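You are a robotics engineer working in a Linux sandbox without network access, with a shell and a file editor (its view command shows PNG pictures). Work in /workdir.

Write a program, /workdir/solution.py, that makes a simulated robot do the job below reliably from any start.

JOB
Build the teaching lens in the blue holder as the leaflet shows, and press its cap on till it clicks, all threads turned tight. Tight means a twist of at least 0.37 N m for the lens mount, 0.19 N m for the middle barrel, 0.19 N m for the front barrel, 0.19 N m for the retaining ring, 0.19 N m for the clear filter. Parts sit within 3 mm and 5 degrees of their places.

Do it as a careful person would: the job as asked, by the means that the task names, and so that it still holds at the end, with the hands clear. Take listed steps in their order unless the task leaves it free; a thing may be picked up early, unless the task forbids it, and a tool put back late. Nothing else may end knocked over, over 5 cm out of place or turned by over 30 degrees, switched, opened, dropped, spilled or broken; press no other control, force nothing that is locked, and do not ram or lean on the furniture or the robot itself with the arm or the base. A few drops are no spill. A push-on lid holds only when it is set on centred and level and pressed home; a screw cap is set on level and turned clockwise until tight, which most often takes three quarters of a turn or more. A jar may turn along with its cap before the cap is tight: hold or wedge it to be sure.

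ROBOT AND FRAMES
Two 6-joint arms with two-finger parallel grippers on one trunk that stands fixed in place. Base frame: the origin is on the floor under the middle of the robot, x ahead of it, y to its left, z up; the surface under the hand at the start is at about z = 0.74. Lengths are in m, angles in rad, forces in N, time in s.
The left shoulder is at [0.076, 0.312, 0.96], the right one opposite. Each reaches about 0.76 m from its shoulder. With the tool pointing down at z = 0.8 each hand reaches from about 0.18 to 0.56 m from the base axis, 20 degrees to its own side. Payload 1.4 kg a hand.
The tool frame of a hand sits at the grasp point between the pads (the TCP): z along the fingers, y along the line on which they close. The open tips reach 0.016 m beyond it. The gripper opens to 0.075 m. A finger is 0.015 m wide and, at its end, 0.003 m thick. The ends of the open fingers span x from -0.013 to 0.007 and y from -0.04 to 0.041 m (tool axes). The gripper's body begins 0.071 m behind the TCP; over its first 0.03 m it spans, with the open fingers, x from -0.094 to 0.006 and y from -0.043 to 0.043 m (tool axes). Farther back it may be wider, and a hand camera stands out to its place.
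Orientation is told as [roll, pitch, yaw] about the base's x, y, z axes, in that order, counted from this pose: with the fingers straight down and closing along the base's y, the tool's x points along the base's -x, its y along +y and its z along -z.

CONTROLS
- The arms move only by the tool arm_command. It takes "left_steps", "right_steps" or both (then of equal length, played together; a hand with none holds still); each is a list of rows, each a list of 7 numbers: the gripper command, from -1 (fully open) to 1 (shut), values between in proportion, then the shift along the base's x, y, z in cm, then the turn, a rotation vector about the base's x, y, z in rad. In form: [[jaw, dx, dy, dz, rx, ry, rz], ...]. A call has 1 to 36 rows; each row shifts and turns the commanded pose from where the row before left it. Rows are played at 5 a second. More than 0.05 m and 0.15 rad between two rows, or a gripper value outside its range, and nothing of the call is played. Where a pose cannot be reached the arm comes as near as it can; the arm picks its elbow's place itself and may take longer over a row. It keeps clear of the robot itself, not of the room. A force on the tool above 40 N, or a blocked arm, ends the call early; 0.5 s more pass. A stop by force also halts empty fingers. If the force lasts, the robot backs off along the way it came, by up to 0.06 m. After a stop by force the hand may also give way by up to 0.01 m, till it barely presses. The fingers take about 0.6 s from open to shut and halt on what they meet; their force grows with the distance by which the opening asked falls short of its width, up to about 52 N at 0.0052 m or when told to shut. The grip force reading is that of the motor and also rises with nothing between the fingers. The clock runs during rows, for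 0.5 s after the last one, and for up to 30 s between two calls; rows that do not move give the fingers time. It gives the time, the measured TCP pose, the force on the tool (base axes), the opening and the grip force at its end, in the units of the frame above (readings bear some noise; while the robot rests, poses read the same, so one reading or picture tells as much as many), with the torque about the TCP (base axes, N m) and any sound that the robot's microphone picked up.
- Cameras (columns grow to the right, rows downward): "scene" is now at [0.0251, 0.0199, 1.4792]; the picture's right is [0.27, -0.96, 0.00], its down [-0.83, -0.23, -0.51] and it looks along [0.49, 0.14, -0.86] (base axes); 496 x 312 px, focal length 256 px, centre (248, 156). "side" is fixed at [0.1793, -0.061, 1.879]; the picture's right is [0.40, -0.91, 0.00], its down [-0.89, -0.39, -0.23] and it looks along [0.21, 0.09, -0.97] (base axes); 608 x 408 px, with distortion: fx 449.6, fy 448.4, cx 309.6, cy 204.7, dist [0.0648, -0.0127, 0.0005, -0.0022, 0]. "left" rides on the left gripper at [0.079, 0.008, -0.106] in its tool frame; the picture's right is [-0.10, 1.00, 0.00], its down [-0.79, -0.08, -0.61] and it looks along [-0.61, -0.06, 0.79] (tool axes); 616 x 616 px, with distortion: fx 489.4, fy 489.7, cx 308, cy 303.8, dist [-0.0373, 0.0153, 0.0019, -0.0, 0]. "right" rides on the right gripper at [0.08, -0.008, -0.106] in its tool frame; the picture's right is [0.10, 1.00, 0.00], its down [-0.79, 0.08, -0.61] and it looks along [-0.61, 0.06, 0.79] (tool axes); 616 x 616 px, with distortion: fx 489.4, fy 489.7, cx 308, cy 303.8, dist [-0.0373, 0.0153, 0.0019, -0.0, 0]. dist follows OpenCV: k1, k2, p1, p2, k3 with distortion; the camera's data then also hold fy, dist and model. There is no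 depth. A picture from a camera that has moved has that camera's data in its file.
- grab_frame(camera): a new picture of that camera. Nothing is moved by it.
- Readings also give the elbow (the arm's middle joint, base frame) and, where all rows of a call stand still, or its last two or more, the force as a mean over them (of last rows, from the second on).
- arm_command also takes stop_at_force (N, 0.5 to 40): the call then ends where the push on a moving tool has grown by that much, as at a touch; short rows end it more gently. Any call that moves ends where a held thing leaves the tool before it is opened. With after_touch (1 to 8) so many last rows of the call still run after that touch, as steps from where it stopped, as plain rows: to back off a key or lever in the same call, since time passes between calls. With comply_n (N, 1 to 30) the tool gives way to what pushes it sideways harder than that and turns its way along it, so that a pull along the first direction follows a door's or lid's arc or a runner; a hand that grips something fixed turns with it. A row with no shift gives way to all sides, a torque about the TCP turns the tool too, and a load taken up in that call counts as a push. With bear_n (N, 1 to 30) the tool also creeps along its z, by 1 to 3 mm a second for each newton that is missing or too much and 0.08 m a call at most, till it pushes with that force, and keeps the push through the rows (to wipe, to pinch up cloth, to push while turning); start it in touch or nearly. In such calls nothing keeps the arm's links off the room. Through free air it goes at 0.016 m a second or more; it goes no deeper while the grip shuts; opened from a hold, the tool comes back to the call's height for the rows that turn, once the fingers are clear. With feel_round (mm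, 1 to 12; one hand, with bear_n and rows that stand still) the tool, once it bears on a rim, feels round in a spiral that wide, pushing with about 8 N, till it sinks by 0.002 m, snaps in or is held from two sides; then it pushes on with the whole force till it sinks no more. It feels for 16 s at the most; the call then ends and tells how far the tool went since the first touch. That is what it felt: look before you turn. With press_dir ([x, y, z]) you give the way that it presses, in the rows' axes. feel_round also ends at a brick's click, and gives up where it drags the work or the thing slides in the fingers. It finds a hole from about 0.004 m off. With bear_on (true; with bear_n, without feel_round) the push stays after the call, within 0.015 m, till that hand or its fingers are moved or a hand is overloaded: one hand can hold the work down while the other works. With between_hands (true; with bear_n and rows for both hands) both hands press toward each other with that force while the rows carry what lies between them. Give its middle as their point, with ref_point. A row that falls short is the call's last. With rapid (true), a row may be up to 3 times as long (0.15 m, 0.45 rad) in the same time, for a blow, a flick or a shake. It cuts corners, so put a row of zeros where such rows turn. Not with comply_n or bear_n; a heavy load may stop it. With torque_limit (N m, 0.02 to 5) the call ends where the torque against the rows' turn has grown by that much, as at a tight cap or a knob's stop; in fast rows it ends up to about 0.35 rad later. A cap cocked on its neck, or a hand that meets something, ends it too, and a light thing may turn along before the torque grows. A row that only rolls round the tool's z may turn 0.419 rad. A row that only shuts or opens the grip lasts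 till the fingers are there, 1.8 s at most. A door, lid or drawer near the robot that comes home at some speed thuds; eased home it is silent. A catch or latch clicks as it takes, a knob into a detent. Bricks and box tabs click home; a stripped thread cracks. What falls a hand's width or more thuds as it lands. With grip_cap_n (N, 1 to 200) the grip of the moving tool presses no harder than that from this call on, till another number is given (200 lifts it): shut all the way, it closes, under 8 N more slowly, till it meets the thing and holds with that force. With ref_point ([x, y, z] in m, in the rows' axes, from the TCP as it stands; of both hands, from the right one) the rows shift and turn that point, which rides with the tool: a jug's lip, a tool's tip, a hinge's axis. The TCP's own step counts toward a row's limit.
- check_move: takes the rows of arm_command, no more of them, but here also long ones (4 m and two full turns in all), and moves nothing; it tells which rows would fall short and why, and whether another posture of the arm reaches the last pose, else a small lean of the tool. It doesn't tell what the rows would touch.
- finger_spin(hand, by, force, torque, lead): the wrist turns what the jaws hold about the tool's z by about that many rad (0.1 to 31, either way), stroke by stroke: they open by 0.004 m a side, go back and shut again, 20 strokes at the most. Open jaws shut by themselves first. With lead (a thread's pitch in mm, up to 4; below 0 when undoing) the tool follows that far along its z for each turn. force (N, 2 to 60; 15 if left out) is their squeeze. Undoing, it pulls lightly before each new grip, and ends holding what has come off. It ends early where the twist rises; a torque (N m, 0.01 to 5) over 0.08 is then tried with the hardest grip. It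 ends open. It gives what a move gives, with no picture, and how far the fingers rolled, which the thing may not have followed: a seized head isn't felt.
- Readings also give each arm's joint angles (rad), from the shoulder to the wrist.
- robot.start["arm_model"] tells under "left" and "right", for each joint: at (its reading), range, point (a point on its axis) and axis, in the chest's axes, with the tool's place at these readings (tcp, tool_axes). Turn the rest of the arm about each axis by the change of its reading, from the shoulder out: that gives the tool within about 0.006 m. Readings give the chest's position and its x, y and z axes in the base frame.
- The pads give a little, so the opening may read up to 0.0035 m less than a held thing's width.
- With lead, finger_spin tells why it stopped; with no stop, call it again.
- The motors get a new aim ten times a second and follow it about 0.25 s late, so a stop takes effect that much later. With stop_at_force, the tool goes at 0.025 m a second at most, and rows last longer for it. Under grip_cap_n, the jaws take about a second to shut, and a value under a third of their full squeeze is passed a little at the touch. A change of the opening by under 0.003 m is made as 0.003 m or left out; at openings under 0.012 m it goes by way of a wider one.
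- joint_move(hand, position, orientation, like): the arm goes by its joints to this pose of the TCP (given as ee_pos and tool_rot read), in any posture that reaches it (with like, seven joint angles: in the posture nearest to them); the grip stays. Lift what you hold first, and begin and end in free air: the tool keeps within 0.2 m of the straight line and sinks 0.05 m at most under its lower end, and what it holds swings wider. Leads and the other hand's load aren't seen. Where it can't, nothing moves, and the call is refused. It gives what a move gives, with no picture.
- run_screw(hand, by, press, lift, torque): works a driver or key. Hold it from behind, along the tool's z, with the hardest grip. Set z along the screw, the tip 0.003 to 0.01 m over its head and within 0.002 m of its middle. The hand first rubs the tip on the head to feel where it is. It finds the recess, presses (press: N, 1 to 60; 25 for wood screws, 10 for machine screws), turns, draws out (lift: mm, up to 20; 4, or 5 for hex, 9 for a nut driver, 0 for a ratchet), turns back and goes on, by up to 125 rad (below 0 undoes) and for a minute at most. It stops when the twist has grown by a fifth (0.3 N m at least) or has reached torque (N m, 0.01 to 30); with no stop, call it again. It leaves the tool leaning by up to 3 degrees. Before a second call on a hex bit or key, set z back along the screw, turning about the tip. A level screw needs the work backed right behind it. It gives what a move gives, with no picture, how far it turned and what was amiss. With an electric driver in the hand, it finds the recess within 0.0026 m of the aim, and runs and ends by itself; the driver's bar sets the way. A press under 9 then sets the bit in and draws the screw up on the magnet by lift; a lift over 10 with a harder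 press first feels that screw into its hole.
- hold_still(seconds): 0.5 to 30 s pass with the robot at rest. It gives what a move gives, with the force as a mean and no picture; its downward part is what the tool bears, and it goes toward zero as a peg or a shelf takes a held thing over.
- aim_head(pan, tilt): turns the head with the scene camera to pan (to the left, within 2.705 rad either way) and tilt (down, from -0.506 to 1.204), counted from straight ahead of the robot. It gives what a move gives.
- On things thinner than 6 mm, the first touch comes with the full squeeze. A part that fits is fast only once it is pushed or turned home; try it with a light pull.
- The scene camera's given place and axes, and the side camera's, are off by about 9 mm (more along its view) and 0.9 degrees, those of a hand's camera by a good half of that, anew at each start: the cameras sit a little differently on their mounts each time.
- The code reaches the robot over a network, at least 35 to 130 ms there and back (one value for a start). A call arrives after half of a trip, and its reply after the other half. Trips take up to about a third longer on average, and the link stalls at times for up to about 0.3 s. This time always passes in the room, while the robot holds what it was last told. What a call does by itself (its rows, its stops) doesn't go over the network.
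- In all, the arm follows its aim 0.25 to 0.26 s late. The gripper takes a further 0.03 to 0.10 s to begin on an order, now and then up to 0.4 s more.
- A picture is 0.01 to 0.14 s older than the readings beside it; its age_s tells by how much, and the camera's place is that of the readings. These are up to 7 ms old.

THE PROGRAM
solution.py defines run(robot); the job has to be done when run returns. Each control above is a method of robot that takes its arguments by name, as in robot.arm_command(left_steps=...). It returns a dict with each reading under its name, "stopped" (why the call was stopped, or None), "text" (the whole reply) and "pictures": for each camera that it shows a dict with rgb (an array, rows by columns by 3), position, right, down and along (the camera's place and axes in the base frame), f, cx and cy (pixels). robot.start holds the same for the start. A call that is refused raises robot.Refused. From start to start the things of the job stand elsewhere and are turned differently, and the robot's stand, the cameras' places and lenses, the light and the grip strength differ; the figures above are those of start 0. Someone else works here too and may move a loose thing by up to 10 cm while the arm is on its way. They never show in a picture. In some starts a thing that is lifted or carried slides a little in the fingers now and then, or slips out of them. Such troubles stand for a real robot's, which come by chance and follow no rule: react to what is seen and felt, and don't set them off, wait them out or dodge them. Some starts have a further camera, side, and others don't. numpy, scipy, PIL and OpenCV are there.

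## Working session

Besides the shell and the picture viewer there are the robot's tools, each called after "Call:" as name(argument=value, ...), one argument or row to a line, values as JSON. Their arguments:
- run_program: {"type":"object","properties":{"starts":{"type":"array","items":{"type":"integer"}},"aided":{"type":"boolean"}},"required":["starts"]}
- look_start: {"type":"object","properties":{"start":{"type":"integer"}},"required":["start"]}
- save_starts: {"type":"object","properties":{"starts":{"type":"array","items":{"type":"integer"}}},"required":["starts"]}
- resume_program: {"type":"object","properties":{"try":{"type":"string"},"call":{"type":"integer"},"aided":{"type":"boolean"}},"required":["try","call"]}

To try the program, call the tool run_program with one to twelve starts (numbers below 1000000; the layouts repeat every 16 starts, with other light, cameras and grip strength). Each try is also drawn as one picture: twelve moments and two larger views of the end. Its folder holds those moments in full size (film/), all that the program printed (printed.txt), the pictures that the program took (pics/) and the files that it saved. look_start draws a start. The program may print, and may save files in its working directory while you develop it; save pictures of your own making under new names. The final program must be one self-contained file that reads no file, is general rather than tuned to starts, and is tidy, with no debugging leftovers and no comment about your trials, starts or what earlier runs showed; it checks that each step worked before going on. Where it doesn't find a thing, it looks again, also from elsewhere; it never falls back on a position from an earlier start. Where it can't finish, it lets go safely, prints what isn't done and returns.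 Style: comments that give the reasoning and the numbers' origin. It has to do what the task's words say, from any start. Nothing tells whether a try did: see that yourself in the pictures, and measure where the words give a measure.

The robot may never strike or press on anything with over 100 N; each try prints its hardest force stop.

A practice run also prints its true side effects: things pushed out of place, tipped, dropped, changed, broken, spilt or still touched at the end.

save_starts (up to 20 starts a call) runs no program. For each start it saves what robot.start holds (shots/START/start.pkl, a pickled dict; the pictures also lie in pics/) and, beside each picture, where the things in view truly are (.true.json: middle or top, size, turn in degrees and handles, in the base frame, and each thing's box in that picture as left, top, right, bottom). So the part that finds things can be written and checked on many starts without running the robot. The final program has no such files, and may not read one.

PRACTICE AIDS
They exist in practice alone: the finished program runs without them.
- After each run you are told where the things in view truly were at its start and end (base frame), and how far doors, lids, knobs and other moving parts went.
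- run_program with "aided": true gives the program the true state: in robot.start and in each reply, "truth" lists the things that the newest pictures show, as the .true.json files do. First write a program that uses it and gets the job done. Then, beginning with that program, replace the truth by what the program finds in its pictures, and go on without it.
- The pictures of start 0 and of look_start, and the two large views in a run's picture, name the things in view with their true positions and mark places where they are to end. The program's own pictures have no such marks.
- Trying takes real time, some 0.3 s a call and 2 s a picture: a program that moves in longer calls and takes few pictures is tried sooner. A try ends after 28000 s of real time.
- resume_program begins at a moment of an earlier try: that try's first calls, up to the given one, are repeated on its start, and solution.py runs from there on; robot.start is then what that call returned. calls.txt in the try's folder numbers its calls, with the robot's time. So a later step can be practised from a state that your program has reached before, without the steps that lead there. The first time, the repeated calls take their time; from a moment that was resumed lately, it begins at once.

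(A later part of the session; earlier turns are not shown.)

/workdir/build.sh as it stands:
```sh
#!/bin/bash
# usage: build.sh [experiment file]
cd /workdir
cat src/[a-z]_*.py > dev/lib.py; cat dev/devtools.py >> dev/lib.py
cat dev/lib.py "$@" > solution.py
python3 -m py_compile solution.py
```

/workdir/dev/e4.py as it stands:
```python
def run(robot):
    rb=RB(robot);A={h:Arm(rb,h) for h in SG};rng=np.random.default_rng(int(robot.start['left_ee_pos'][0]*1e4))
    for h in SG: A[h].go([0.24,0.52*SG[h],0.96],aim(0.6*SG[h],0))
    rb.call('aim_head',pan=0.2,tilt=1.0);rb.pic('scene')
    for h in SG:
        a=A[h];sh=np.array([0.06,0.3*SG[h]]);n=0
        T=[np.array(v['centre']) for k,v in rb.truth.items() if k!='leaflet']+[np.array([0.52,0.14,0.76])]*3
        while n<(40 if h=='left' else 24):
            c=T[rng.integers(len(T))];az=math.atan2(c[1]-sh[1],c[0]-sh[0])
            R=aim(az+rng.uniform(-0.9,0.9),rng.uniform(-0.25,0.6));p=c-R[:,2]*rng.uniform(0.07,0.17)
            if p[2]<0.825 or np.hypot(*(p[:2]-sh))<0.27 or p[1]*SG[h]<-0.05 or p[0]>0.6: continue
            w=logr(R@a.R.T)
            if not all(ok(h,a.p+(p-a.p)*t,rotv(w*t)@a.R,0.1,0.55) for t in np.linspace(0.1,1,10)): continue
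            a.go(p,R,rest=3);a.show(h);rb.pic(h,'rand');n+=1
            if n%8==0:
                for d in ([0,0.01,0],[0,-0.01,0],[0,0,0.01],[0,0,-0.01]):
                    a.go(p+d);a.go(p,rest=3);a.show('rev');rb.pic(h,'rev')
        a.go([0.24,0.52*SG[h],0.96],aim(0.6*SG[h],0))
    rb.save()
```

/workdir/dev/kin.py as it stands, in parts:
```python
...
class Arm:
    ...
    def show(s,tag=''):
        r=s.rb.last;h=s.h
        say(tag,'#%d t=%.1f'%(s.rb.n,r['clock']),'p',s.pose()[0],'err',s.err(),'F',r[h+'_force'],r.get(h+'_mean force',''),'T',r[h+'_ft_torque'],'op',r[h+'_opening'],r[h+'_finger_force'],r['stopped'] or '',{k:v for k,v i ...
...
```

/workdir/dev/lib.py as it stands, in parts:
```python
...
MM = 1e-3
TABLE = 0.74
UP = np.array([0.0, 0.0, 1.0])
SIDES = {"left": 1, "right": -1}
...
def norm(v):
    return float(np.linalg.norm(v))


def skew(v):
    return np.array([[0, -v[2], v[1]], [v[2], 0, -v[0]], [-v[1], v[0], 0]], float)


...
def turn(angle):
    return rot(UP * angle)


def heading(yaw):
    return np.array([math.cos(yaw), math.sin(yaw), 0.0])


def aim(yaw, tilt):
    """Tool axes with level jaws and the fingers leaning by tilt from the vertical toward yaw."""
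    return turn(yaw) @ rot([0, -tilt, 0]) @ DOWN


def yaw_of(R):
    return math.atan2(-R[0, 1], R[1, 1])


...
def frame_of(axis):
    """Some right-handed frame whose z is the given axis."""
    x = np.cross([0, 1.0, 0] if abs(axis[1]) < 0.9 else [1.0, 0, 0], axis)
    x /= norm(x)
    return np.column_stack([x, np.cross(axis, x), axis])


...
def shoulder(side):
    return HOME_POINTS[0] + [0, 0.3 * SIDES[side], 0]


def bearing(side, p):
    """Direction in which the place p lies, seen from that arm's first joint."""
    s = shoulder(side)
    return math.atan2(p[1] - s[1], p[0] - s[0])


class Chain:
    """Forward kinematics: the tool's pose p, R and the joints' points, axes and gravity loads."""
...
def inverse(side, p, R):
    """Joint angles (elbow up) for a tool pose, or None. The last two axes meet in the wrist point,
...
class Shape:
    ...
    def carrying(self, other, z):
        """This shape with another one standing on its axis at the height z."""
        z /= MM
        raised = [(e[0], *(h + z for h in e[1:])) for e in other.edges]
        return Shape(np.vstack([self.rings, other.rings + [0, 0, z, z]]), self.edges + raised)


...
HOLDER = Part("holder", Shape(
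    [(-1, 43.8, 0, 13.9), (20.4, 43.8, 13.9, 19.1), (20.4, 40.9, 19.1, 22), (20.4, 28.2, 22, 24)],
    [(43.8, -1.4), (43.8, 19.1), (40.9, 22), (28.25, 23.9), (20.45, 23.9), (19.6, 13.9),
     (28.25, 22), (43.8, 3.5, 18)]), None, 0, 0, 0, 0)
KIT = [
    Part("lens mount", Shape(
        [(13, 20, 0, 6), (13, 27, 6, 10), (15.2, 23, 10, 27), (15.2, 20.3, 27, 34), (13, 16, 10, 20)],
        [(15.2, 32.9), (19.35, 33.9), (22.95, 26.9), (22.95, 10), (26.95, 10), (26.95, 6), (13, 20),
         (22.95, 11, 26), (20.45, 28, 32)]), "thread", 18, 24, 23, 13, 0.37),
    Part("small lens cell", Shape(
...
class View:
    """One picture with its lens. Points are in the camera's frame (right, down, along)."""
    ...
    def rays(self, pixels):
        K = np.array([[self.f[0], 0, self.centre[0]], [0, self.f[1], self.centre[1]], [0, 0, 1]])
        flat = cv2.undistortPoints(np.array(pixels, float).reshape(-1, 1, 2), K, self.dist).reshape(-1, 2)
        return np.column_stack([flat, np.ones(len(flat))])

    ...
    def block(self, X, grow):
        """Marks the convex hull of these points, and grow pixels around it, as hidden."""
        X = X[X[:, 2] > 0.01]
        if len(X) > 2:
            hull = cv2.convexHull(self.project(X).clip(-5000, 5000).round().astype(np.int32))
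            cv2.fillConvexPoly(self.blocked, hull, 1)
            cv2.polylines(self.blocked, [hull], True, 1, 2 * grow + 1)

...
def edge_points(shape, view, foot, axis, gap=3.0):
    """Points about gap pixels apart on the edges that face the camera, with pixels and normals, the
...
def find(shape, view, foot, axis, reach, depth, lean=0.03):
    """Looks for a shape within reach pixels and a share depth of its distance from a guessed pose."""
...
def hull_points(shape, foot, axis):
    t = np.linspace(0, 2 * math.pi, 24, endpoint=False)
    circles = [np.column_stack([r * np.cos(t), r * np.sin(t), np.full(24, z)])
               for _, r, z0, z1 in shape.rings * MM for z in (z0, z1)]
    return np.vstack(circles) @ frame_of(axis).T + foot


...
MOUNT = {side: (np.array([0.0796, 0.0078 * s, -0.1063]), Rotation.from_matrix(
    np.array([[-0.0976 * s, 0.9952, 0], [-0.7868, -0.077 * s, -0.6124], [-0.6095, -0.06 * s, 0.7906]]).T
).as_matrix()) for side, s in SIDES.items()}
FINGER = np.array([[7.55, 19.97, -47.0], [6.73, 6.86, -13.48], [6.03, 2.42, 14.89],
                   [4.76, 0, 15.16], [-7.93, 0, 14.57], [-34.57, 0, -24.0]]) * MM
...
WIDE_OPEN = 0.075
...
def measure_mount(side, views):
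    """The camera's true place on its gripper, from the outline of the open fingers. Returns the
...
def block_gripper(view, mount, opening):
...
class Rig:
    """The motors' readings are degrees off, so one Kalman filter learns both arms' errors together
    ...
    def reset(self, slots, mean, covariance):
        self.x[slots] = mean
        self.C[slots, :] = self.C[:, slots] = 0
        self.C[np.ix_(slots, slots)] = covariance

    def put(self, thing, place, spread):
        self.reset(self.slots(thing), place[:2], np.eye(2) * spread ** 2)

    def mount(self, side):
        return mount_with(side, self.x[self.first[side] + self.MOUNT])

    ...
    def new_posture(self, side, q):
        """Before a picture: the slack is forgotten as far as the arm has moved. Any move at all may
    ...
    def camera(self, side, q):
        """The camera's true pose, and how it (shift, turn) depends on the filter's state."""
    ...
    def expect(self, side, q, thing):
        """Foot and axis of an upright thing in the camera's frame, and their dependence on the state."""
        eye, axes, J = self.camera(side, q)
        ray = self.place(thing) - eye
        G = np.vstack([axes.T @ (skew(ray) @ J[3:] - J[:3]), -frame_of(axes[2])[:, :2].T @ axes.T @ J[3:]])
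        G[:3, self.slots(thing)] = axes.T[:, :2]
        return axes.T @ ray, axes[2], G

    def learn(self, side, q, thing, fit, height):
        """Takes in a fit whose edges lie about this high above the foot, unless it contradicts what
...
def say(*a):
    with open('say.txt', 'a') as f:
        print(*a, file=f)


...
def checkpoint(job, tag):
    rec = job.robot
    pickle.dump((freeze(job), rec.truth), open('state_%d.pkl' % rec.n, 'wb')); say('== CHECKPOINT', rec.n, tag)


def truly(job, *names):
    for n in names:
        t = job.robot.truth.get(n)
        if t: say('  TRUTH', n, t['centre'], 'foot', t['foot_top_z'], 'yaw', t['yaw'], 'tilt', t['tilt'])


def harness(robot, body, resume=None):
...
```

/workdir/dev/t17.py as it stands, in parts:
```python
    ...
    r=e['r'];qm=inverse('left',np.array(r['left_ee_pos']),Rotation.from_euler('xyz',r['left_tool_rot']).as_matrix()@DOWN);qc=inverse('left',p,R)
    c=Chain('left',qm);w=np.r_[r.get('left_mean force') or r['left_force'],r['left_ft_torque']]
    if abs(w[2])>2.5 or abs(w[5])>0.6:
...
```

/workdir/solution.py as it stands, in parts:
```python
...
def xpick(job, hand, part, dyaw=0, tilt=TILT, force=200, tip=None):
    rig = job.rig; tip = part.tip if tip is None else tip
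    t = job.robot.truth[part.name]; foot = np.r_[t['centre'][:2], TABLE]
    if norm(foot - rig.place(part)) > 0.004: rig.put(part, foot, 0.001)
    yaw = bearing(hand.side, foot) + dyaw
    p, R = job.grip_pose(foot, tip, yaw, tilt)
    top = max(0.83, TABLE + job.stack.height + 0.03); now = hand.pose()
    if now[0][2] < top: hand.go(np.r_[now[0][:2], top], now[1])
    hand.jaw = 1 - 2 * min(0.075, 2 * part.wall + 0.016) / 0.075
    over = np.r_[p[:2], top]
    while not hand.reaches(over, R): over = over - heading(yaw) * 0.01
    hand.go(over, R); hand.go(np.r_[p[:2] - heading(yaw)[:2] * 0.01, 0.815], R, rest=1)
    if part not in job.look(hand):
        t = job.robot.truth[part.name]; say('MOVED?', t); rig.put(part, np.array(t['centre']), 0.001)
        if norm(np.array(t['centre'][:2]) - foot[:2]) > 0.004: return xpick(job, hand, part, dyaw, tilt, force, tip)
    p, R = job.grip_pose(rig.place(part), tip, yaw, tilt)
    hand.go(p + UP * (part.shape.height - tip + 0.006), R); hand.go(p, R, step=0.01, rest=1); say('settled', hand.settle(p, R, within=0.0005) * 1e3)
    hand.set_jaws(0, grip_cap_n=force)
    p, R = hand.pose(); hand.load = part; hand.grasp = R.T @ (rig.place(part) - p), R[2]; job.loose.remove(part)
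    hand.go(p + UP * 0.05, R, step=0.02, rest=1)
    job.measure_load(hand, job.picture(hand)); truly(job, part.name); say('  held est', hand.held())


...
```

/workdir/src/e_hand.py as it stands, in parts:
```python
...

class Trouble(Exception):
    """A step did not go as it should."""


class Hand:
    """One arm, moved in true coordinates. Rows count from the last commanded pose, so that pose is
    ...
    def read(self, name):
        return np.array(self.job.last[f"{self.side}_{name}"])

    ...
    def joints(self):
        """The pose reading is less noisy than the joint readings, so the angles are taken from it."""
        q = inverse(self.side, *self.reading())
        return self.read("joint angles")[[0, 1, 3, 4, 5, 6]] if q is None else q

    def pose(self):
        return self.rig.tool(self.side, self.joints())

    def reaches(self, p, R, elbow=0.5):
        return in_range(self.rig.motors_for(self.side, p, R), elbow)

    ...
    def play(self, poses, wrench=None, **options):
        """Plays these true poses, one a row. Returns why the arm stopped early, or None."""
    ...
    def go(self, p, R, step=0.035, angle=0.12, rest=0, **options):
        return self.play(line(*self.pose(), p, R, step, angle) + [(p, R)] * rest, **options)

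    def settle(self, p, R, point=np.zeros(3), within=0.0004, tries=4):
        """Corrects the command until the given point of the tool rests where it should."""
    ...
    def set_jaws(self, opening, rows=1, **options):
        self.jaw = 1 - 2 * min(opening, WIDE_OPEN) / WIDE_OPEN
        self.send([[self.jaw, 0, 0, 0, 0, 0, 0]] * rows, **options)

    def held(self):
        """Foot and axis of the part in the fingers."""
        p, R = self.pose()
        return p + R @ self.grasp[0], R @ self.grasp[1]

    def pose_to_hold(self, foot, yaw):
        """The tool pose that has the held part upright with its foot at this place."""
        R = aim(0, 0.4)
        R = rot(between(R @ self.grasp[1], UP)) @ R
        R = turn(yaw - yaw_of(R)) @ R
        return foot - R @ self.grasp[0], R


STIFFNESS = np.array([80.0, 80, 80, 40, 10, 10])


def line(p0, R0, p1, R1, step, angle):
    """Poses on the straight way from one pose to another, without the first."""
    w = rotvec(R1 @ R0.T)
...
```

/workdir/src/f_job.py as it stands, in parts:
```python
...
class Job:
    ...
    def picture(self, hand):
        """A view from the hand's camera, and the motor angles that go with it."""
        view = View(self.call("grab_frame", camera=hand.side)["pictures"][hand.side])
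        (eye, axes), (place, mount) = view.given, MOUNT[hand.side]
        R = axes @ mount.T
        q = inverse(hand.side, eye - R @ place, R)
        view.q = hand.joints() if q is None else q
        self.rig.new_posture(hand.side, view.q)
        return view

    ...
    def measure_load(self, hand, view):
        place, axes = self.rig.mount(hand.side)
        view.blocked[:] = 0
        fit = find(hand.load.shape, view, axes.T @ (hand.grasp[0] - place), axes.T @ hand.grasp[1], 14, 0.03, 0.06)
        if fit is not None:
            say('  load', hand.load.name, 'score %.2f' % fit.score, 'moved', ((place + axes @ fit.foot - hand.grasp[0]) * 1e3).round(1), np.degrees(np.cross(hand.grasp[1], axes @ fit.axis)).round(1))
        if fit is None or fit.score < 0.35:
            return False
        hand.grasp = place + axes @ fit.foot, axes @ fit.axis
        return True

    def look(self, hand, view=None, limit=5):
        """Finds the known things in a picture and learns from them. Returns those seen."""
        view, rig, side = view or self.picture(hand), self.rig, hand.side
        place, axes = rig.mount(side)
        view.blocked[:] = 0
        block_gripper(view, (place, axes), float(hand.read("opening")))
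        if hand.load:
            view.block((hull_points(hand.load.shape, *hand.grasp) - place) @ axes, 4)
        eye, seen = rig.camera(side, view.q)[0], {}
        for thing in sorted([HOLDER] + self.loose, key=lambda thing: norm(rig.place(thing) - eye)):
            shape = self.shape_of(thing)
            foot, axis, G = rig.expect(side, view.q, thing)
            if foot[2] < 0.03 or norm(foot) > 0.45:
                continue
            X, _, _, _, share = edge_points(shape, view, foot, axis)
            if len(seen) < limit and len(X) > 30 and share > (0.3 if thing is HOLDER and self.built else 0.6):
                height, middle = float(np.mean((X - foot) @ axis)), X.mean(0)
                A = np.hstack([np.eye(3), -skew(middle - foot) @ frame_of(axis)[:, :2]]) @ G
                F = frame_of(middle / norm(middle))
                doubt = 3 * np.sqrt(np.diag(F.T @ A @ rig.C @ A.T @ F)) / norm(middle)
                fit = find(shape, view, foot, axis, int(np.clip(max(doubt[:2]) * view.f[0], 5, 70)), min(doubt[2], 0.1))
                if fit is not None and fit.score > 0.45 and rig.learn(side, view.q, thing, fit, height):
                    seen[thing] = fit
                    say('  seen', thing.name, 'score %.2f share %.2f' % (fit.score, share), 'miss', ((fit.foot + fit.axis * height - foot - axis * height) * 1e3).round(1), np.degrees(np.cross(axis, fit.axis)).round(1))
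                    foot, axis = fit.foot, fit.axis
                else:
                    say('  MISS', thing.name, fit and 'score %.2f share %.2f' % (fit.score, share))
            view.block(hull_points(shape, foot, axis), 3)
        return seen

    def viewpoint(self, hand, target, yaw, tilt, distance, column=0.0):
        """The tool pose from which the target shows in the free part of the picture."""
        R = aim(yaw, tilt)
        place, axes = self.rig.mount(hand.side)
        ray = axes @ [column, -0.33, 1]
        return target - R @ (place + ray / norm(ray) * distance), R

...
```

```bash
cd /workdir/src && python3 - <<'EOF'
s=open('e_hand.py').read()
s=s.replace("STIFFNESS = np.array([80.0, 80, 80, 40, 10, 10])\n\n\n","")
s=s.replace('class Trouble(Exception):','STIFFNESS = np.array([85.0, 85, 85, 10, 10, 10])  # N m per rad by which a joint trails its command\n\n\nclass Trouble(Exception):')
open('e_hand.py','w').write(s)
EOF
git init -q /workdir 2>/dev/null; rm f_job.py; cat > f_plan.py <<'EOF'
# ----------------------------------------------------------------------------------------------
# Keeping clear of things
# ----------------------------------------------------------------------------------------------

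FLOOR = TABLE + 0.044  # the top of the tallest part: hands travel above it, whatever stands there
STAND_FRONT, STAND_TOP = 0.175, 0.86  # the robot's own stand
PAD = np.array([-0.001, 0, 0.008])  # the middle of the fingers' ends: a held part's axis goes through it
# Cross-sections of a finger in mm: z, x from, x to, thickness.
FINGER_SECTIONS = [(15, -8, 6, 3), (8, -13, 6, 4), (0, -18, 6.5, 5), (-7, -23, 6.5, 6), (-14, -28, 7, 7.5),
                   (-24, -35, 7, 11.5), (-35, -43, 7, 15.5), (-47, -60, 8, 20), (-60, -94, 8, 26), (-71, -94, 8, 26)]
FINGER_POINTS = np.array([(x, y, z) for z, x0, x1, thick in FINGER_SECTIONS for y in (0, thick)
                          for x in np.linspace(x0, x1, 2 + int((x1 - x0) / 14))]) * MM
# Balls (x, y, z, radius; mm) that cover the rails, the gripper's body, the camera and its stalk.
BODY_BALLS = np.array([(x, y, -78, 10) for x in (-88, -58, -28, 0) for y in (-36, -12, 12, 36)]
                      + [(-44, 0, z, 33) for z in (-100, -130, -160, -190)]
                      + [(x, 0, -106, 9) for x in (0, 15, 30, 45, 60)] + [(82, 0, -107, 24)]) * MM


def tip_depth(tilt):
    """How far the fingers' lowest corner lies below PAD."""
    corners = FINGER[2:5] - PAD
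    return float(np.max(corners[:, 0] * math.sin(tilt) + corners[:, 2] * math.cos(tilt)))


def grip_pose(part, foot, yaw, tilt):
    R = aim(yaw, tilt)
    return foot + UP * (part.tip + tip_depth(tilt)) - R @ PAD, R


def hand_balls(side, p, R, opening, load=None):
    """Balls (x, y, z, radius) that cover the hand, the forearm and what is held (points in the
    tool's frame)."""
    finger = FINGER_POINTS + [0, opening / 2, 0]
    points = np.vstack([finger, finger * [1, -1, 1]] + ([] if load is None else [load]))
    balls = np.vstack([np.column_stack([points, np.zeros(len(points))]), BODY_BALLS])
    balls[:, :3] = balls[:, :3] @ R.T + p
    q = inverse(side, p, R)
    if q is None:
        return balls
    chain = Chain(side, q)
    elbow, wrist, last = chain.points[2:5]
    motor = last + 0.06 * SIDES[side] * chain.axes[4]
    arm = [motor] + [wrist + (elbow - wrist) * k / 6 for k in range(7)]
    return np.vstack([balls, np.column_stack([arm, np.full(len(arm), 0.045)])])


def gap_to_posts(balls, posts):
    """The least distance to upright cylinders (x, y, radius, top); negative inside."""
    if not len(posts):
        return 1.0
    posts = np.array(posts)
    out = np.hypot(balls[:, :1] - posts[:, 0], balls[:, 1:2] - posts[:, 1]) - posts[:, 2]
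    over = balls[:, 2:3] - posts[:, 3]
    distance = np.where((out > 0) & (over > 0), np.hypot(out, over), np.maximum(out, over))
    return float((distance - balls[:, 3:]).min())


def gap_to_stand(balls):
    return float((np.maximum(balls[:, 0] - STAND_FRONT, balls[:, 2] - STAND_TOP) - balls[:, 3]).min())


def lowest(balls):
    return float((balls[:, 2] - balls[:, 3]).min())


EOF
cat > g_job.py <<'EOF'
# ----------------------------------------------------------------------------------------------
# The job
# ----------------------------------------------------------------------------------------------

PARK = {side: (np.array([0.24, 0.52 * s, 0.96]), aim(0.6 * s, 0)) for side, s in SIDES.items()}


class Job:
    def __init__(self, robot):
        self.robot, self.last = robot, robot.start
        self.rig = Rig()
        self.hands = {side: Hand(self, side) for side in SIDES}
        self.loose = []  # parts whose place on the table is known
        self.built = []
        self.stack = HOLDER.shape

    def call(self, name, **arguments):
        reply = getattr(self.robot, name)(**arguments)
        if "clock" in reply:
            self.last = reply
        return reply

    # ---- looking

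    def picture(self, hand):
        """A view from the hand's camera, and the motor angles that go with it."""
        view = View(self.call("grab_frame", camera=hand.side)["pictures"][hand.side])
        (eye, axes), (place, mount) = view.given, MOUNT[hand.side]
        R = axes @ mount.T
        q = inverse(hand.side, eye - R @ place, R)
        view.q = hand.joints() if q is None else q
        self.rig.new_posture(hand.side, view.q)
        return view

    def shape_of(self, thing):
        return self.stack if thing is HOLDER else thing.shape

    def measure_load(self, hand, view):
        place, axes = self.rig.mount(hand.side)
        view.blocked[:] = 0
        fit = find(hand.load.shape, view, axes.T @ (hand.grasp[0] - place), axes.T @ hand.grasp[1], 14, 0.03, 0.06)
        if fit is not None:
            say('  load', hand.load.name, 'score %.2f' % fit.score, 'moved', ((place + axes @ fit.foot - hand.grasp[0]) * 1e3).round(1), np.degrees(np.cross(hand.grasp[1], axes @ fit.axis)).round(1))
        if fit is None or fit.score < 0.35:
            return False
        hand.grasp = place + axes @ fit.foot, axes @ fit.axis
        return True

    def look(self, hand, view=None, limit=5):
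        """Finds the known things in a picture and learns from them. Returns those seen."""
        view, rig, side = view or self.picture(hand), self.rig, hand.side
        place, axes = rig.mount(side)
        view.blocked[:] = 0
        block_gripper(view, (place, axes), float(hand.read("opening")))
        if hand.load:
            view.block((hull_points(hand.load.shape, *hand.grasp) - place) @ axes, 4)
        eye, seen = rig.camera(side, view.q)[0], {}
        for thing in sorted([HOLDER] + self.loose, key=lambda thing: norm(rig.place(thing) - eye)):
            shape = self.shape_of(thing)
            foot, axis, G = rig.expect(side, view.q, thing)
            if foot[2] < 0.03 or norm(foot) > 0.45:
                continue
            X, _, _, _, share = edge_points(shape, view, foot, axis)
            if len(seen) < limit and len(X) > 30 and share > (0.2 if thing is HOLDER and self.built else 0.55):
                height, middle = float(np.mean((X - foot) @ axis)), X.mean(0)
                A = np.hstack([np.eye(3), -skew(middle - foot) @ frame_of(axis)[:, :2]]) @ G
                F = frame_of(middle / norm(middle))
                doubt = 3 * np.sqrt(np.diag(F.T @ A @ rig.C @ A.T @ F)) / norm(middle)
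                fit = find(shape, view, foot, axis, int(np.clip(max(doubt[:2]) * view.f[0], 5, 70)), min(doubt[2], 0.1))
                if fit is not None and fit.score > 0.4 and rig.learn(side, view.q, thing, fit, height):
                    seen[thing] = fit
                    say('  seen', thing.name, 'score %.2f share %.2f' % (fit.score, share), 'miss', ((fit.foot + fit.axis * height - foot - axis * height) * 1e3).round(1), np.degrees(np.cross(axis, fit.axis)).round(1))
                    foot, axis = fit.foot, fit.axis
                else:
                    say('  MISS', thing.name, fit and 'score %.2f share %.2f' % (fit.score, share), fit and ((fit.foot + fit.axis * height - foot - axis * height) * 1e3).round(1))
            view.block(hull_points(shape, foot, axis), 3)
        return seen

    def viewpoint(self, hand, target, yaw, tilt, distance, column=0.0):
        """The tool pose from which the target shows in the free part of the picture."""
        R = aim(yaw, tilt)
        place, axes = self.rig.mount(hand.side)
        ray = axes @ [column, -0.33, 1]
        return target - R @ (place + ray / norm(ray) * distance), R

    # ---- planning

    def posts(self, without=(), top=None):
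        """What stands on the table, as upright cylinders."""
        x, y, _ = self.rig.place(HOLDER)
        posts = [(x, y, 0.044, TABLE + 0.024), (x, y, 0.03, TABLE + (top or self.stack.height))]
        posts += [(x, y + d, 0.016, TABLE + 0.009) for d in (-0.055, 0.055)]  # the holder's two tabs
        return posts + [(*self.rig.place(part)[:2], part.shape.radius, TABLE + part.shape.height)
                        for part in self.loose if part not in without]

    def travel_gap(self, hand, p, R):
        load = hull_points(hand.load.shape, *hand.grasp)[::2] if hand.load else None
        balls = hand_balls(hand.side, p, R, 2 * hand.load.wall if hand.load else WIDE_OPEN, load)
        return min(gap_to_posts(balls, self.posts()[1:2]), gap_to_stand(balls), lowest(balls) - FLOOR + 0.006)

    def route(self, hand, start, goal):
        """Corners of a way above the parts and clear of the lens, the lowest that there is. It
        keeps 18 mm off, less only near an end that is itself nearer."""
        ends = [(p, self.travel_gap(hand, p, R) - 0.002) for p, R in (start, goal)]

        def raised(p, R, z, back):
            p = np.r_[p[:2], max(p[2], z)] - heading(bearing(hand.side, p)) * back
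            for _ in range(20):
                if hand.reaches(p, R):
                    break
                p = p - heading(bearing(hand.side, p)) * 0.005
            return p, R

        def free(corners):
            for a, b in zip([start] + corners, corners):
                for p, R in line(*a, *b, 0.012, 0.1):
                    need = min([0.018] + [gap + 0.2 * norm(p - end) for end, gap in ends])
                    if self.travel_gap(hand, p, R) < need or not hand.reaches(p, R, 0.36):
                        return False
            return True

        if free([goal]):
            return [goal]
        for back in (0, 0.08, 0.16):
            for z in np.arange(max(0.82, min(start[0][2], goal[0][2])), 1.02, 0.02):
                for first, second in {(back, back), (back, 0), (0, back)}:
                    corners = [raised(*start, z, first), raised(*goal, z, second), goal]
                    if free(corners):
                        return corners
        return None

    def travel(self, hand, p, R, rest=1):
        other = self.hands["left" if hand.side == "right" else "right"]
        if p is not PARK[hand.side][0] and norm(other.pose()[0] - PARK[other.side][0]) > 0.03:
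            self.travel(other, *PARK[other.side], rest=0)
        start = hand.pose()
        corners = self.route(hand, start, (p, R))
        if corners is None:
            raise Trouble(f"no free way for the {hand.side} hand to {p.round(3)}")
        hand.bias = np.zeros(6)
        poses = []
        for a, b in zip([start] + corners, corners):
            poses += line(*a, *b, 0.03, 0.12) + [b]  # a still row, so that the corner isn't cut
        why = hand.play(poses + [(p, R)] * (rest - 1))
        if why:
            raise Trouble(why)

    def jaw_gap(self, part):
        return min(WIDE_OPEN, 2 * part.wall + 0.013)

    def clear_height(self, side, part, p, R):
        """How far a gripping pose has to rise for the hand and the part to be above all parts."""
        return FLOOR + 0.014 - min(TABLE, lowest(hand_balls(side, p, R, WIDE_OPEN)))

    def grip_gap(self, hand, part, foot, yaw, tilt, posts):
        """The room around the open hand on its way down to a part; None if it's out of reach."""
        p, R = grip_pose(part, foot, yaw, tilt)
        rise = self.clear_height(hand.side, part, p, R)
        if not (hand.reaches(p, R, 0.55) and hand.reaches(p + UP * rise, R, 0.45)):
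            return None
        balls = hand_balls(hand.side, p, R, self.jaw_gap(part))
        return min(gap_to_stand(balls) - 0.005, lowest(balls[balls[:, 3] > 0]) - TABLE,
                   *(gap_to_posts(balls + [0, 0, z, 0], posts) for z in (0, 0.015)))

    def best_grip(self, hand, part, foot, tilts, posts, room=0.003):
        """(cost, yaw, tilt) of the best way to take a part, or None. Wanted: 12 mm of room, the
        first of the tilts, and the hand in line with the arm."""
        grips = []
        for rank, tilt in enumerate(tilts):
            for swing in sorted(np.arange(-1.5, 1.51, 0.15), key=abs):
                cost = 0.2 * abs(swing) + 0.1 * rank
                if grips and cost >= min(grips)[0]:
                    break
                yaw = bearing(hand.side, foot) + swing
                gap = self.grip_gap(hand, part, foot, yaw, tilt, posts)
                if gap is not None and gap > room:
                    grips.append((cost + 100 * max(0.0, 0.012 - gap), yaw, tilt))
        return min(grips, default=None)

    def building_tilts(self, part):
        """Tilts with which the left hand can bring this part onto the lens and turn it there."""
        hand, place = self.hands["left"], self.rig.place(HOLDER)
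        top = max([HOLDER.shape.height] + [p.seat + p.shape.height for p in KIT[:KIT.index(part)]])
        swing = 0.6 if part.fit == "thread" else 0
        for tilt in np.arange(0.42, 0.7, 0.04):
            if all(hand.reaches(*grip_pose(part, place + UP * (top + 0.015), bearing("left", place) + s, tilt), 0.65)
                   for s in (-swing, swing)):
                break
        return [tilt, tilt + 0.05, tilt + 0.1]

    def free_spot(self, hand, part, tilt):
        """A place and yaw where this hand can set the part down and the left one take it up."""
        left, posts = self.hands["left"], self.posts([part])
        spots = []
        for x in np.arange(0.28, 0.56, 0.02):
            for y in np.arange(-0.2, 0.6, 0.02):
                spot = np.array([x, y, TABLE])
                room = gap_to_posts(np.array([[x, y, TABLE, part.shape.radius]]), posts)
                far = max(norm((spot - shoulder(side))[:2]) for side in ("left", hand.side))
                if room > 0.018 and far < 0.55:
                    spots.append((norm(spot - self.rig.place(part)) * 0.5 + 2 * max(0.0, far - 0.47)
                                  + 6 * max(0.0, 0.05 - room), x, y))
        tilts = self.building_tilts(part)[:1]
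        for _, x, y in sorted(spots):
            spot = np.array([x, y, TABLE])
            down = self.best_grip(hand, part, spot, [tilt], posts, 0.008)
            if down and self.best_grip(left, part, spot, tilts, posts, 0.008):
                return spot, down[1]
        return None

    # ---- taking up and setting down

    def pick(self, hand, part, yaw, tilt):
        """Takes the part up. False if it turns out not to be where it was."""
        rig, planned = self.rig, self.rig.place(part)
        hand.jaw = 1 - 2 * self.jaw_gap(part) / WIDE_OPEN
        for distance in np.arange(0.16, 0.34, 0.01):
            p, R = self.viewpoint(hand, planned + UP * part.shape.height / 2, yaw, tilt, distance)
            if hand.reaches(p, R) and self.travel_gap(hand, p, R) > 0.016:
                break
        else:
            p, R = grip_pose(part, planned, yaw, tilt)
            p = p + UP * self.clear_height(hand.side, part, p, R)
        self.travel(hand, p, R)
        if part not in self.look(hand) or norm(rig.place(part) - planned) > 0.004:
            return False
        p, R = grip_pose(part, rig.place(part), yaw, tilt)
        above = p + UP * self.clear_height(hand.side, part, p, R)
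        self.travel(hand, above, R)
        why = hand.go(p + UP * 0.004, R, step=0.012, rest=1)
        if part not in self.look(hand, limit=2) and tilt < 0.65:
            hand.go(above, R)
            return False
        p, R = grip_pose(part, rig.place(part), yaw, tilt)
        hand.play([(p, R)] * 2)
        say('  settled', hand.settle(p, R, within=0.0007, tries=3) * 1e3)
        hand.set_jaws(0)
        p, R = hand.pose()
        hand.load, hand.grasp = part, (R.T @ (rig.place(part) - p), R[2])
        self.loose.remove(part)
        hand.bias = np.zeros(6)
        why = hand.go(np.r_[p[:2], above[2]], R, step=0.02, rest=1)
        if why:
            raise Trouble(why)
        self.measure_load(hand, self.picture(hand))
        return True

    def let_go(self, hand):
        """Opens the fingers without a load on them."""
        p, R = hand.pose()
        hand.bias = np.zeros(6)
        hand.play([(p, R)] * 2)
        hand.set_jaws(self.jaw_gap(hand.load))
        hand.load = None
        return p, R

    def set_down(self, hand, spot, yaw):
        part = hand.load
        p, R = hand.pose_to_hold(spot, yaw)
        rise = self.clear_height(hand.side, part, p, R)
        self.travel(hand, p + UP * rise, R)
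        view = self.picture(hand)
        self.measure_load(hand, view)
        self.look(hand, view)
        p, R = hand.pose_to_hold(spot, yaw)
        why = hand.go(p + UP * 0.004, R, step=0.012, rest=1)
        hand.play([(p, R)] * 3, wrench=np.r_[-2.5 * UP, 0, 0, 0])
        foot = hand.held()[0]
        say('  down at', foot)
        p, R = self.let_go(hand)
        self.rig.put(part, foot, 0.002)
        self.loose.append(part)
        hand.go(p + UP * rise, R, step=0.02)

    def fetch(self, part):
        """Gets the part into the left hand, by way of a free spot if that hand can't take it as is."""
        left = self.hands["left"]
        for _ in range(8):
            foot, posts = self.rig.place(part), self.posts([part])
            grip = self.best_grip(left, part, foot, self.building_tilts(part), posts)
            say('fetch', part.name, foot, grip)
            if grip:
                if self.pick(left, part, *grip[1:]):
                    return
                self.find_again(part)
                continue
            ways = [(self.best_grip(hand, part, foot, np.arange(0.35, 1.2, 0.08), posts), side)
                    for side, hand in self.hands.items()]
            for (_, yaw, tilt), side in sorted(way for way in ways if way[0]):
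                hand = self.hands[side]
                spot = self.free_spot(hand, part, tilt)
                say('relay', side, yaw, tilt, spot)
                if spot:
                    if self.pick(hand, part, yaw, tilt):
                        self.set_down(hand, *spot)
                    else:
                        self.find_again(part)
                    break
            else:
                raise Trouble(f"no way to take the {part.name}")
        raise Trouble(f"could not take the {part.name}")


EOF
cat > ../dev/x0.py <<'EOF'


def aided_start(job, sides=('right', 'left')):
    rig = job.rig
    for side, hand in job.hands.items():
        hand.go(*PARK[side], step=0.045)
    job.call('aim_head', pan=0.2, tilt=1.0)
    v = View(job.call('grab_frame', camera='scene')['pictures']['scene']); im = v.rgb.astype(int)
    m = ((im[..., 2] - im[..., 0] > 35) & (im[..., 2] - im[..., 1] > 15)).astype(np.uint8)
    n, l, st, ce = cv2.connectedComponentsWithStats(m); r = v.given[1] @ v.rays(ce[np.argmax(st[1:, 4]) + 1])[0]
    rig.put(HOLDER, v.given[0] + r * (0.755 - v.given[0][2]) / r[2], 0.015)
    for part in KIT:
        t = job.robot.truth.get(part.name)
        if t: rig.put(part, np.array(t['centre']), 0.001); job.loose.append(part)
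    H = rig.place(HOLDER)
    for side in sides:
        hand = job.hands[side]; b = bearing(side, H); views = []
        for k, (dy, tilt, d) in enumerate([(0, 0.1, 0.33), (0.6, 0.3, 0.28), (-0.6, 0.1, 0.28), (-0.5, 0.5, 0.26), (0.1, 0.45, 0.22)]):
            p, R = job.viewpoint(hand, H if side == 'left' else np.array([0.5, -0.05, TABLE]), b + dy, tilt, d)
            while not hand.reaches(p, R): p = p - heading(b) * 0.01
            job.travel(hand, p, R)
            view = job.picture(hand)
            if k == 0:
                e, C = measure_mount(side, [view, View(job.robot.start['pictures'][side])]); rig.reset(rig.first[side] + rig.MOUNT, e, C); say('mount', e * 1e3, np.sqrt(np.diag(C)) * 1e3)
            job.look(hand, view)
        say('rig', side, rig.x[rig.first[side]:][:28] * 1e3, 'holder', rig.place(HOLDER))


def find_again(job, part):
    job.call('grab_frame', camera='scene')
    t = job.robot.truth[part.name]; say('MOVED?', job.rig.place(part), t); job.rig.put(part, np.array(t['centre']), 0.001)
Job.find_again = find_again


def wr(f): return np.r_[-f * UP, 0, 0, 0]


def xalign(job, hand, yaw, z, looks=1):
    part = hand.load; rig = job.rig
    for k in range(looks):
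        p, R = hand.pose_to_hold(rig.place(HOLDER) + UP * z, yaw)
        hand.go(p, R, step=0.012, rest=1); hand.settle(p, R, hand.grasp[0], tries=2)
        xlook(job, hand)


def xlook(job, hand):
    view = job.picture(hand); job.measure_load(hand, view); job.look(hand, view, limit=3); truly(job, hand.load.name)
    f, a = hand.held(); say('  held est', f, 'rel', ((f - job.rig.place(HOLDER)) * 1e3).round(1), np.degrees(a[:2]).round(1))


def xfoot(job, hand, tag=''):
    f, a = hand.held(); d = f - job.rig.place(HOLDER); say('   ', tag, 'foot', (d * 1e3).round(1), np.degrees(a[:2]).round(1)); return d


def xinsert(job, hand):
    part = hand.load; rig = job.rig; H = rig.place(HOLDER); yaw = bearing('left', H) + (0.6 if part.fit == 'thread' else 0)
    z = max(job.stack.height, 0.044) + 0.014
    job.travel(hand, *hand.pose_to_hold(H + UP * z, yaw)); xlook(job, hand)
    xalign(job, hand, yaw, job.stack.height + 0.005)
    checkpoint(job, 'hover ' + part.name)
    if part.entry < job.stack.height - 0.003: xalign(job, hand, yaw, part.entry + 0.004)
    H = rig.place(HOLDER); z = part.entry + 0.003
    p, R = hand.pose_to_hold(H + UP * z, yaw); hand.settle(p, R, hand.grasp[0], tries=3)
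    for k in range(14):
        d = xfoot(job, hand, 'seek')
        if k and d[2] > last - 0.0004 and k > 2 and (norm(d[:2]) < 0.0007 or d[2] < part.entry - 0.0025): break
        last = d[2]
        hand.bias[:2] -= 0.7 * d[:2] * (k > 0)
        hand.play([hand.pose_to_hold(H + UP * (d[2] - 0.002), yaw)] * 3, wrench=wr(min(1 + k, 3)))
    xlook(job, hand); checkpoint(job, 'in ' + part.name)
    return yaw


def spun(job, p, R, angle):
    H = job.rig.place(HOLDER); T = turn(angle)
    return H + T @ (p - H), T @ R


def xscrew(job, hand, overload=0):
    part = hand.load; H = job.rig.place(HOLDER); b = bearing('left', H); tilt = math.acos(-hand.pose()[1][2, 2]); total = 0
    for stroke in range(6):
        p, R = hand.pose(); y0 = yaw_of(R); hand.bias[2:] = 0
        for k in range(1, 30):
            if y0 - 0.08 * k < b - 0.75: break
            q = p.copy(); q[2] = hand.pose()[0][2]
            hand.play([spun(job, q, R, -0.08 * k + d) for d in (0.04, 0, 0)], wrench=wr(3 if stroke == 0 and k < 6 else 1)); xfoot(job, hand, 'turn %.2f' % (total + 0.08 * k))
            if hand.read('ft_torque')[2] > 0.55:
                if not overload: xlook(job, hand); return
                overload -= 1
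        total += 0.08 * (k - 1); xlook(job, hand)
        p, R = job.let_go(hand)
        p, R = grip_pose(part, H + UP * hand_z(job, part), yaw_of(R), tilt)
        a = b + 0.6 - yaw_of(R); n = math.ceil(a / 0.12)
        hand.play([spun(job, p, R, a * k / n) for k in range(1, n + 1)]); p, R = spun(job, p, R, a); hand.settle(p, R, within=0.0008, tries=2)
        hand.set_jaws(0); p, R = hand.pose(); hand.load, hand.grasp = part, (R.T @ (H + UP * hand_z(job, part) - p), R[2])


def hand_z(job, part): return job.robot.truth[part.name]['centre'][2] - part.shape.height / 2 - TABLE


def xfinish(job, hand):
    part = hand.load; p, R = job.let_go(hand)
    z = max(job.stack.height, part.seat + part.shape.height) + TABLE + 0.035
    hand.go(np.r_[p[:2], max(z, 0.82)], R, step=0.015, rest=1)
    view = job.picture(hand); truly(job, part.name); part.seat = hand_z(job, part); say('SEAT', part.name, part.seat)
    job.built.append(part); job.stack = job.stack.carrying(part.shape, part.seat); job.look(hand, view); checkpoint(job, 'built ' + part.name)


def xbuild(job, parts, overload=0):
    hand = job.hands['left']
    for part in parts:
        job.fetch(part); xinsert(job, hand)
        if part.fit == 'thread': xscrew(job, hand, overload if part is not KIT[0] else 0)
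        xfinish(job, hand)
EOF
cat > ../dev/x3.py <<'EOF'


def body(job):
    aided_start(job); checkpoint(job, 'calibrated')
    xbuild(job, KIT[:4], 3)


def run(robot):
    harness(robot, body)
EOF
cd ..; ./build.sh dev/x0.py dev/x3.py; cat > show.sh <<'EOF'
#!/bin/bash
# show.sh run [from-pattern]
d=${1:-$(ls /workdir/runs | tail -1)}
sed 's/ picture left//; s/ picture right/r/' /workdir/runs/$d/say.txt | grep -v "^  seen [a-gi-z]" | awk '/^(#|==|[A-Za-z])/{printf "\n%s",$0;next}{printf " |%s",$0}' | sed 's/  */ /g' | cut -c1-330
EOF
chmod +x show.sh
```

```text
(no output)
```

Call:
run_program(
  starts=[14],
  aided=true,
)

```text
start 14: the program ran to its end; ended at 344 s after 299 calls; force stops 0; side effects: none; picture: runs/013_start14/film.png
truly, at the start (base frame, m): small lens cell middle [0.424, 0.2, 0.752], turned 112.0 degrees; aperture ring middle [0.415, 0.34, 0.749], turned -3.0 degrees; iris unit middle [0.363, 0.527, 0.749], turned 15.0 degrees; flat lens cell middle [0.479, -0.199, 0.747], turned 12.0 degrees; focus ring middle [0.578, 0.036, 0.752], turned 171.0 degrees; large lens cell middle [0.519, 0.261, 0.75], turned 164.0 degrees; lens mount middle [0.349, 0.241, 0.757], turned 1.0 degrees; middle barrel middle [0.357, -0.194, 0.76], turned -3.0 degrees; front barrel middle [0.424, -0.085, 0.762], turned -38.0 degrees; retaining ring middle [0.568, -0.128, 0.751], turned -76.0 degrees; clear filter middle [0.396, 0.114, 0.745], turned -73.0 degrees; front cap middle [0.593, 0.158, 0.746], turned -164.0 degrees
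truly, at the end (base frame, m): small lens cell middle [0.52, 0.14, 0.79], turned 109.0 degrees; aperture ring middle [0.52, 0.14, 0.777], turned -29.0 degrees; iris unit middle [0.363, 0.527, 0.749], turned 15.0 degrees; flat lens cell middle [0.479, -0.199, 0.747], turned 12.0 degrees; focus ring middle [0.578, 0.036, 0.752], turned 171.0 degrees; large lens cell middle [0.519, 0.261, 0.75], turned 164.0 degrees; lens mount middle [0.52, 0.14, 0.775], turned -34.0 degrees; middle barrel middle [0.52, 0.14, 0.808], turned -7.0 degrees; front barrel middle [0.424, -0.085, 0.762], turned -38.0 degrees; retaining ring middle [0.568, -0.128, 0.751], turned -76.0 degrees; clear filter middle [0.396, 0.114, 0.745], turned -73.0 degrees; front cap middle [0.593, 0.158, 0.746], turned -164.0 degrees; leaflet middle [0.805, 0.112, 0.873], turned -90.0 degrees
```

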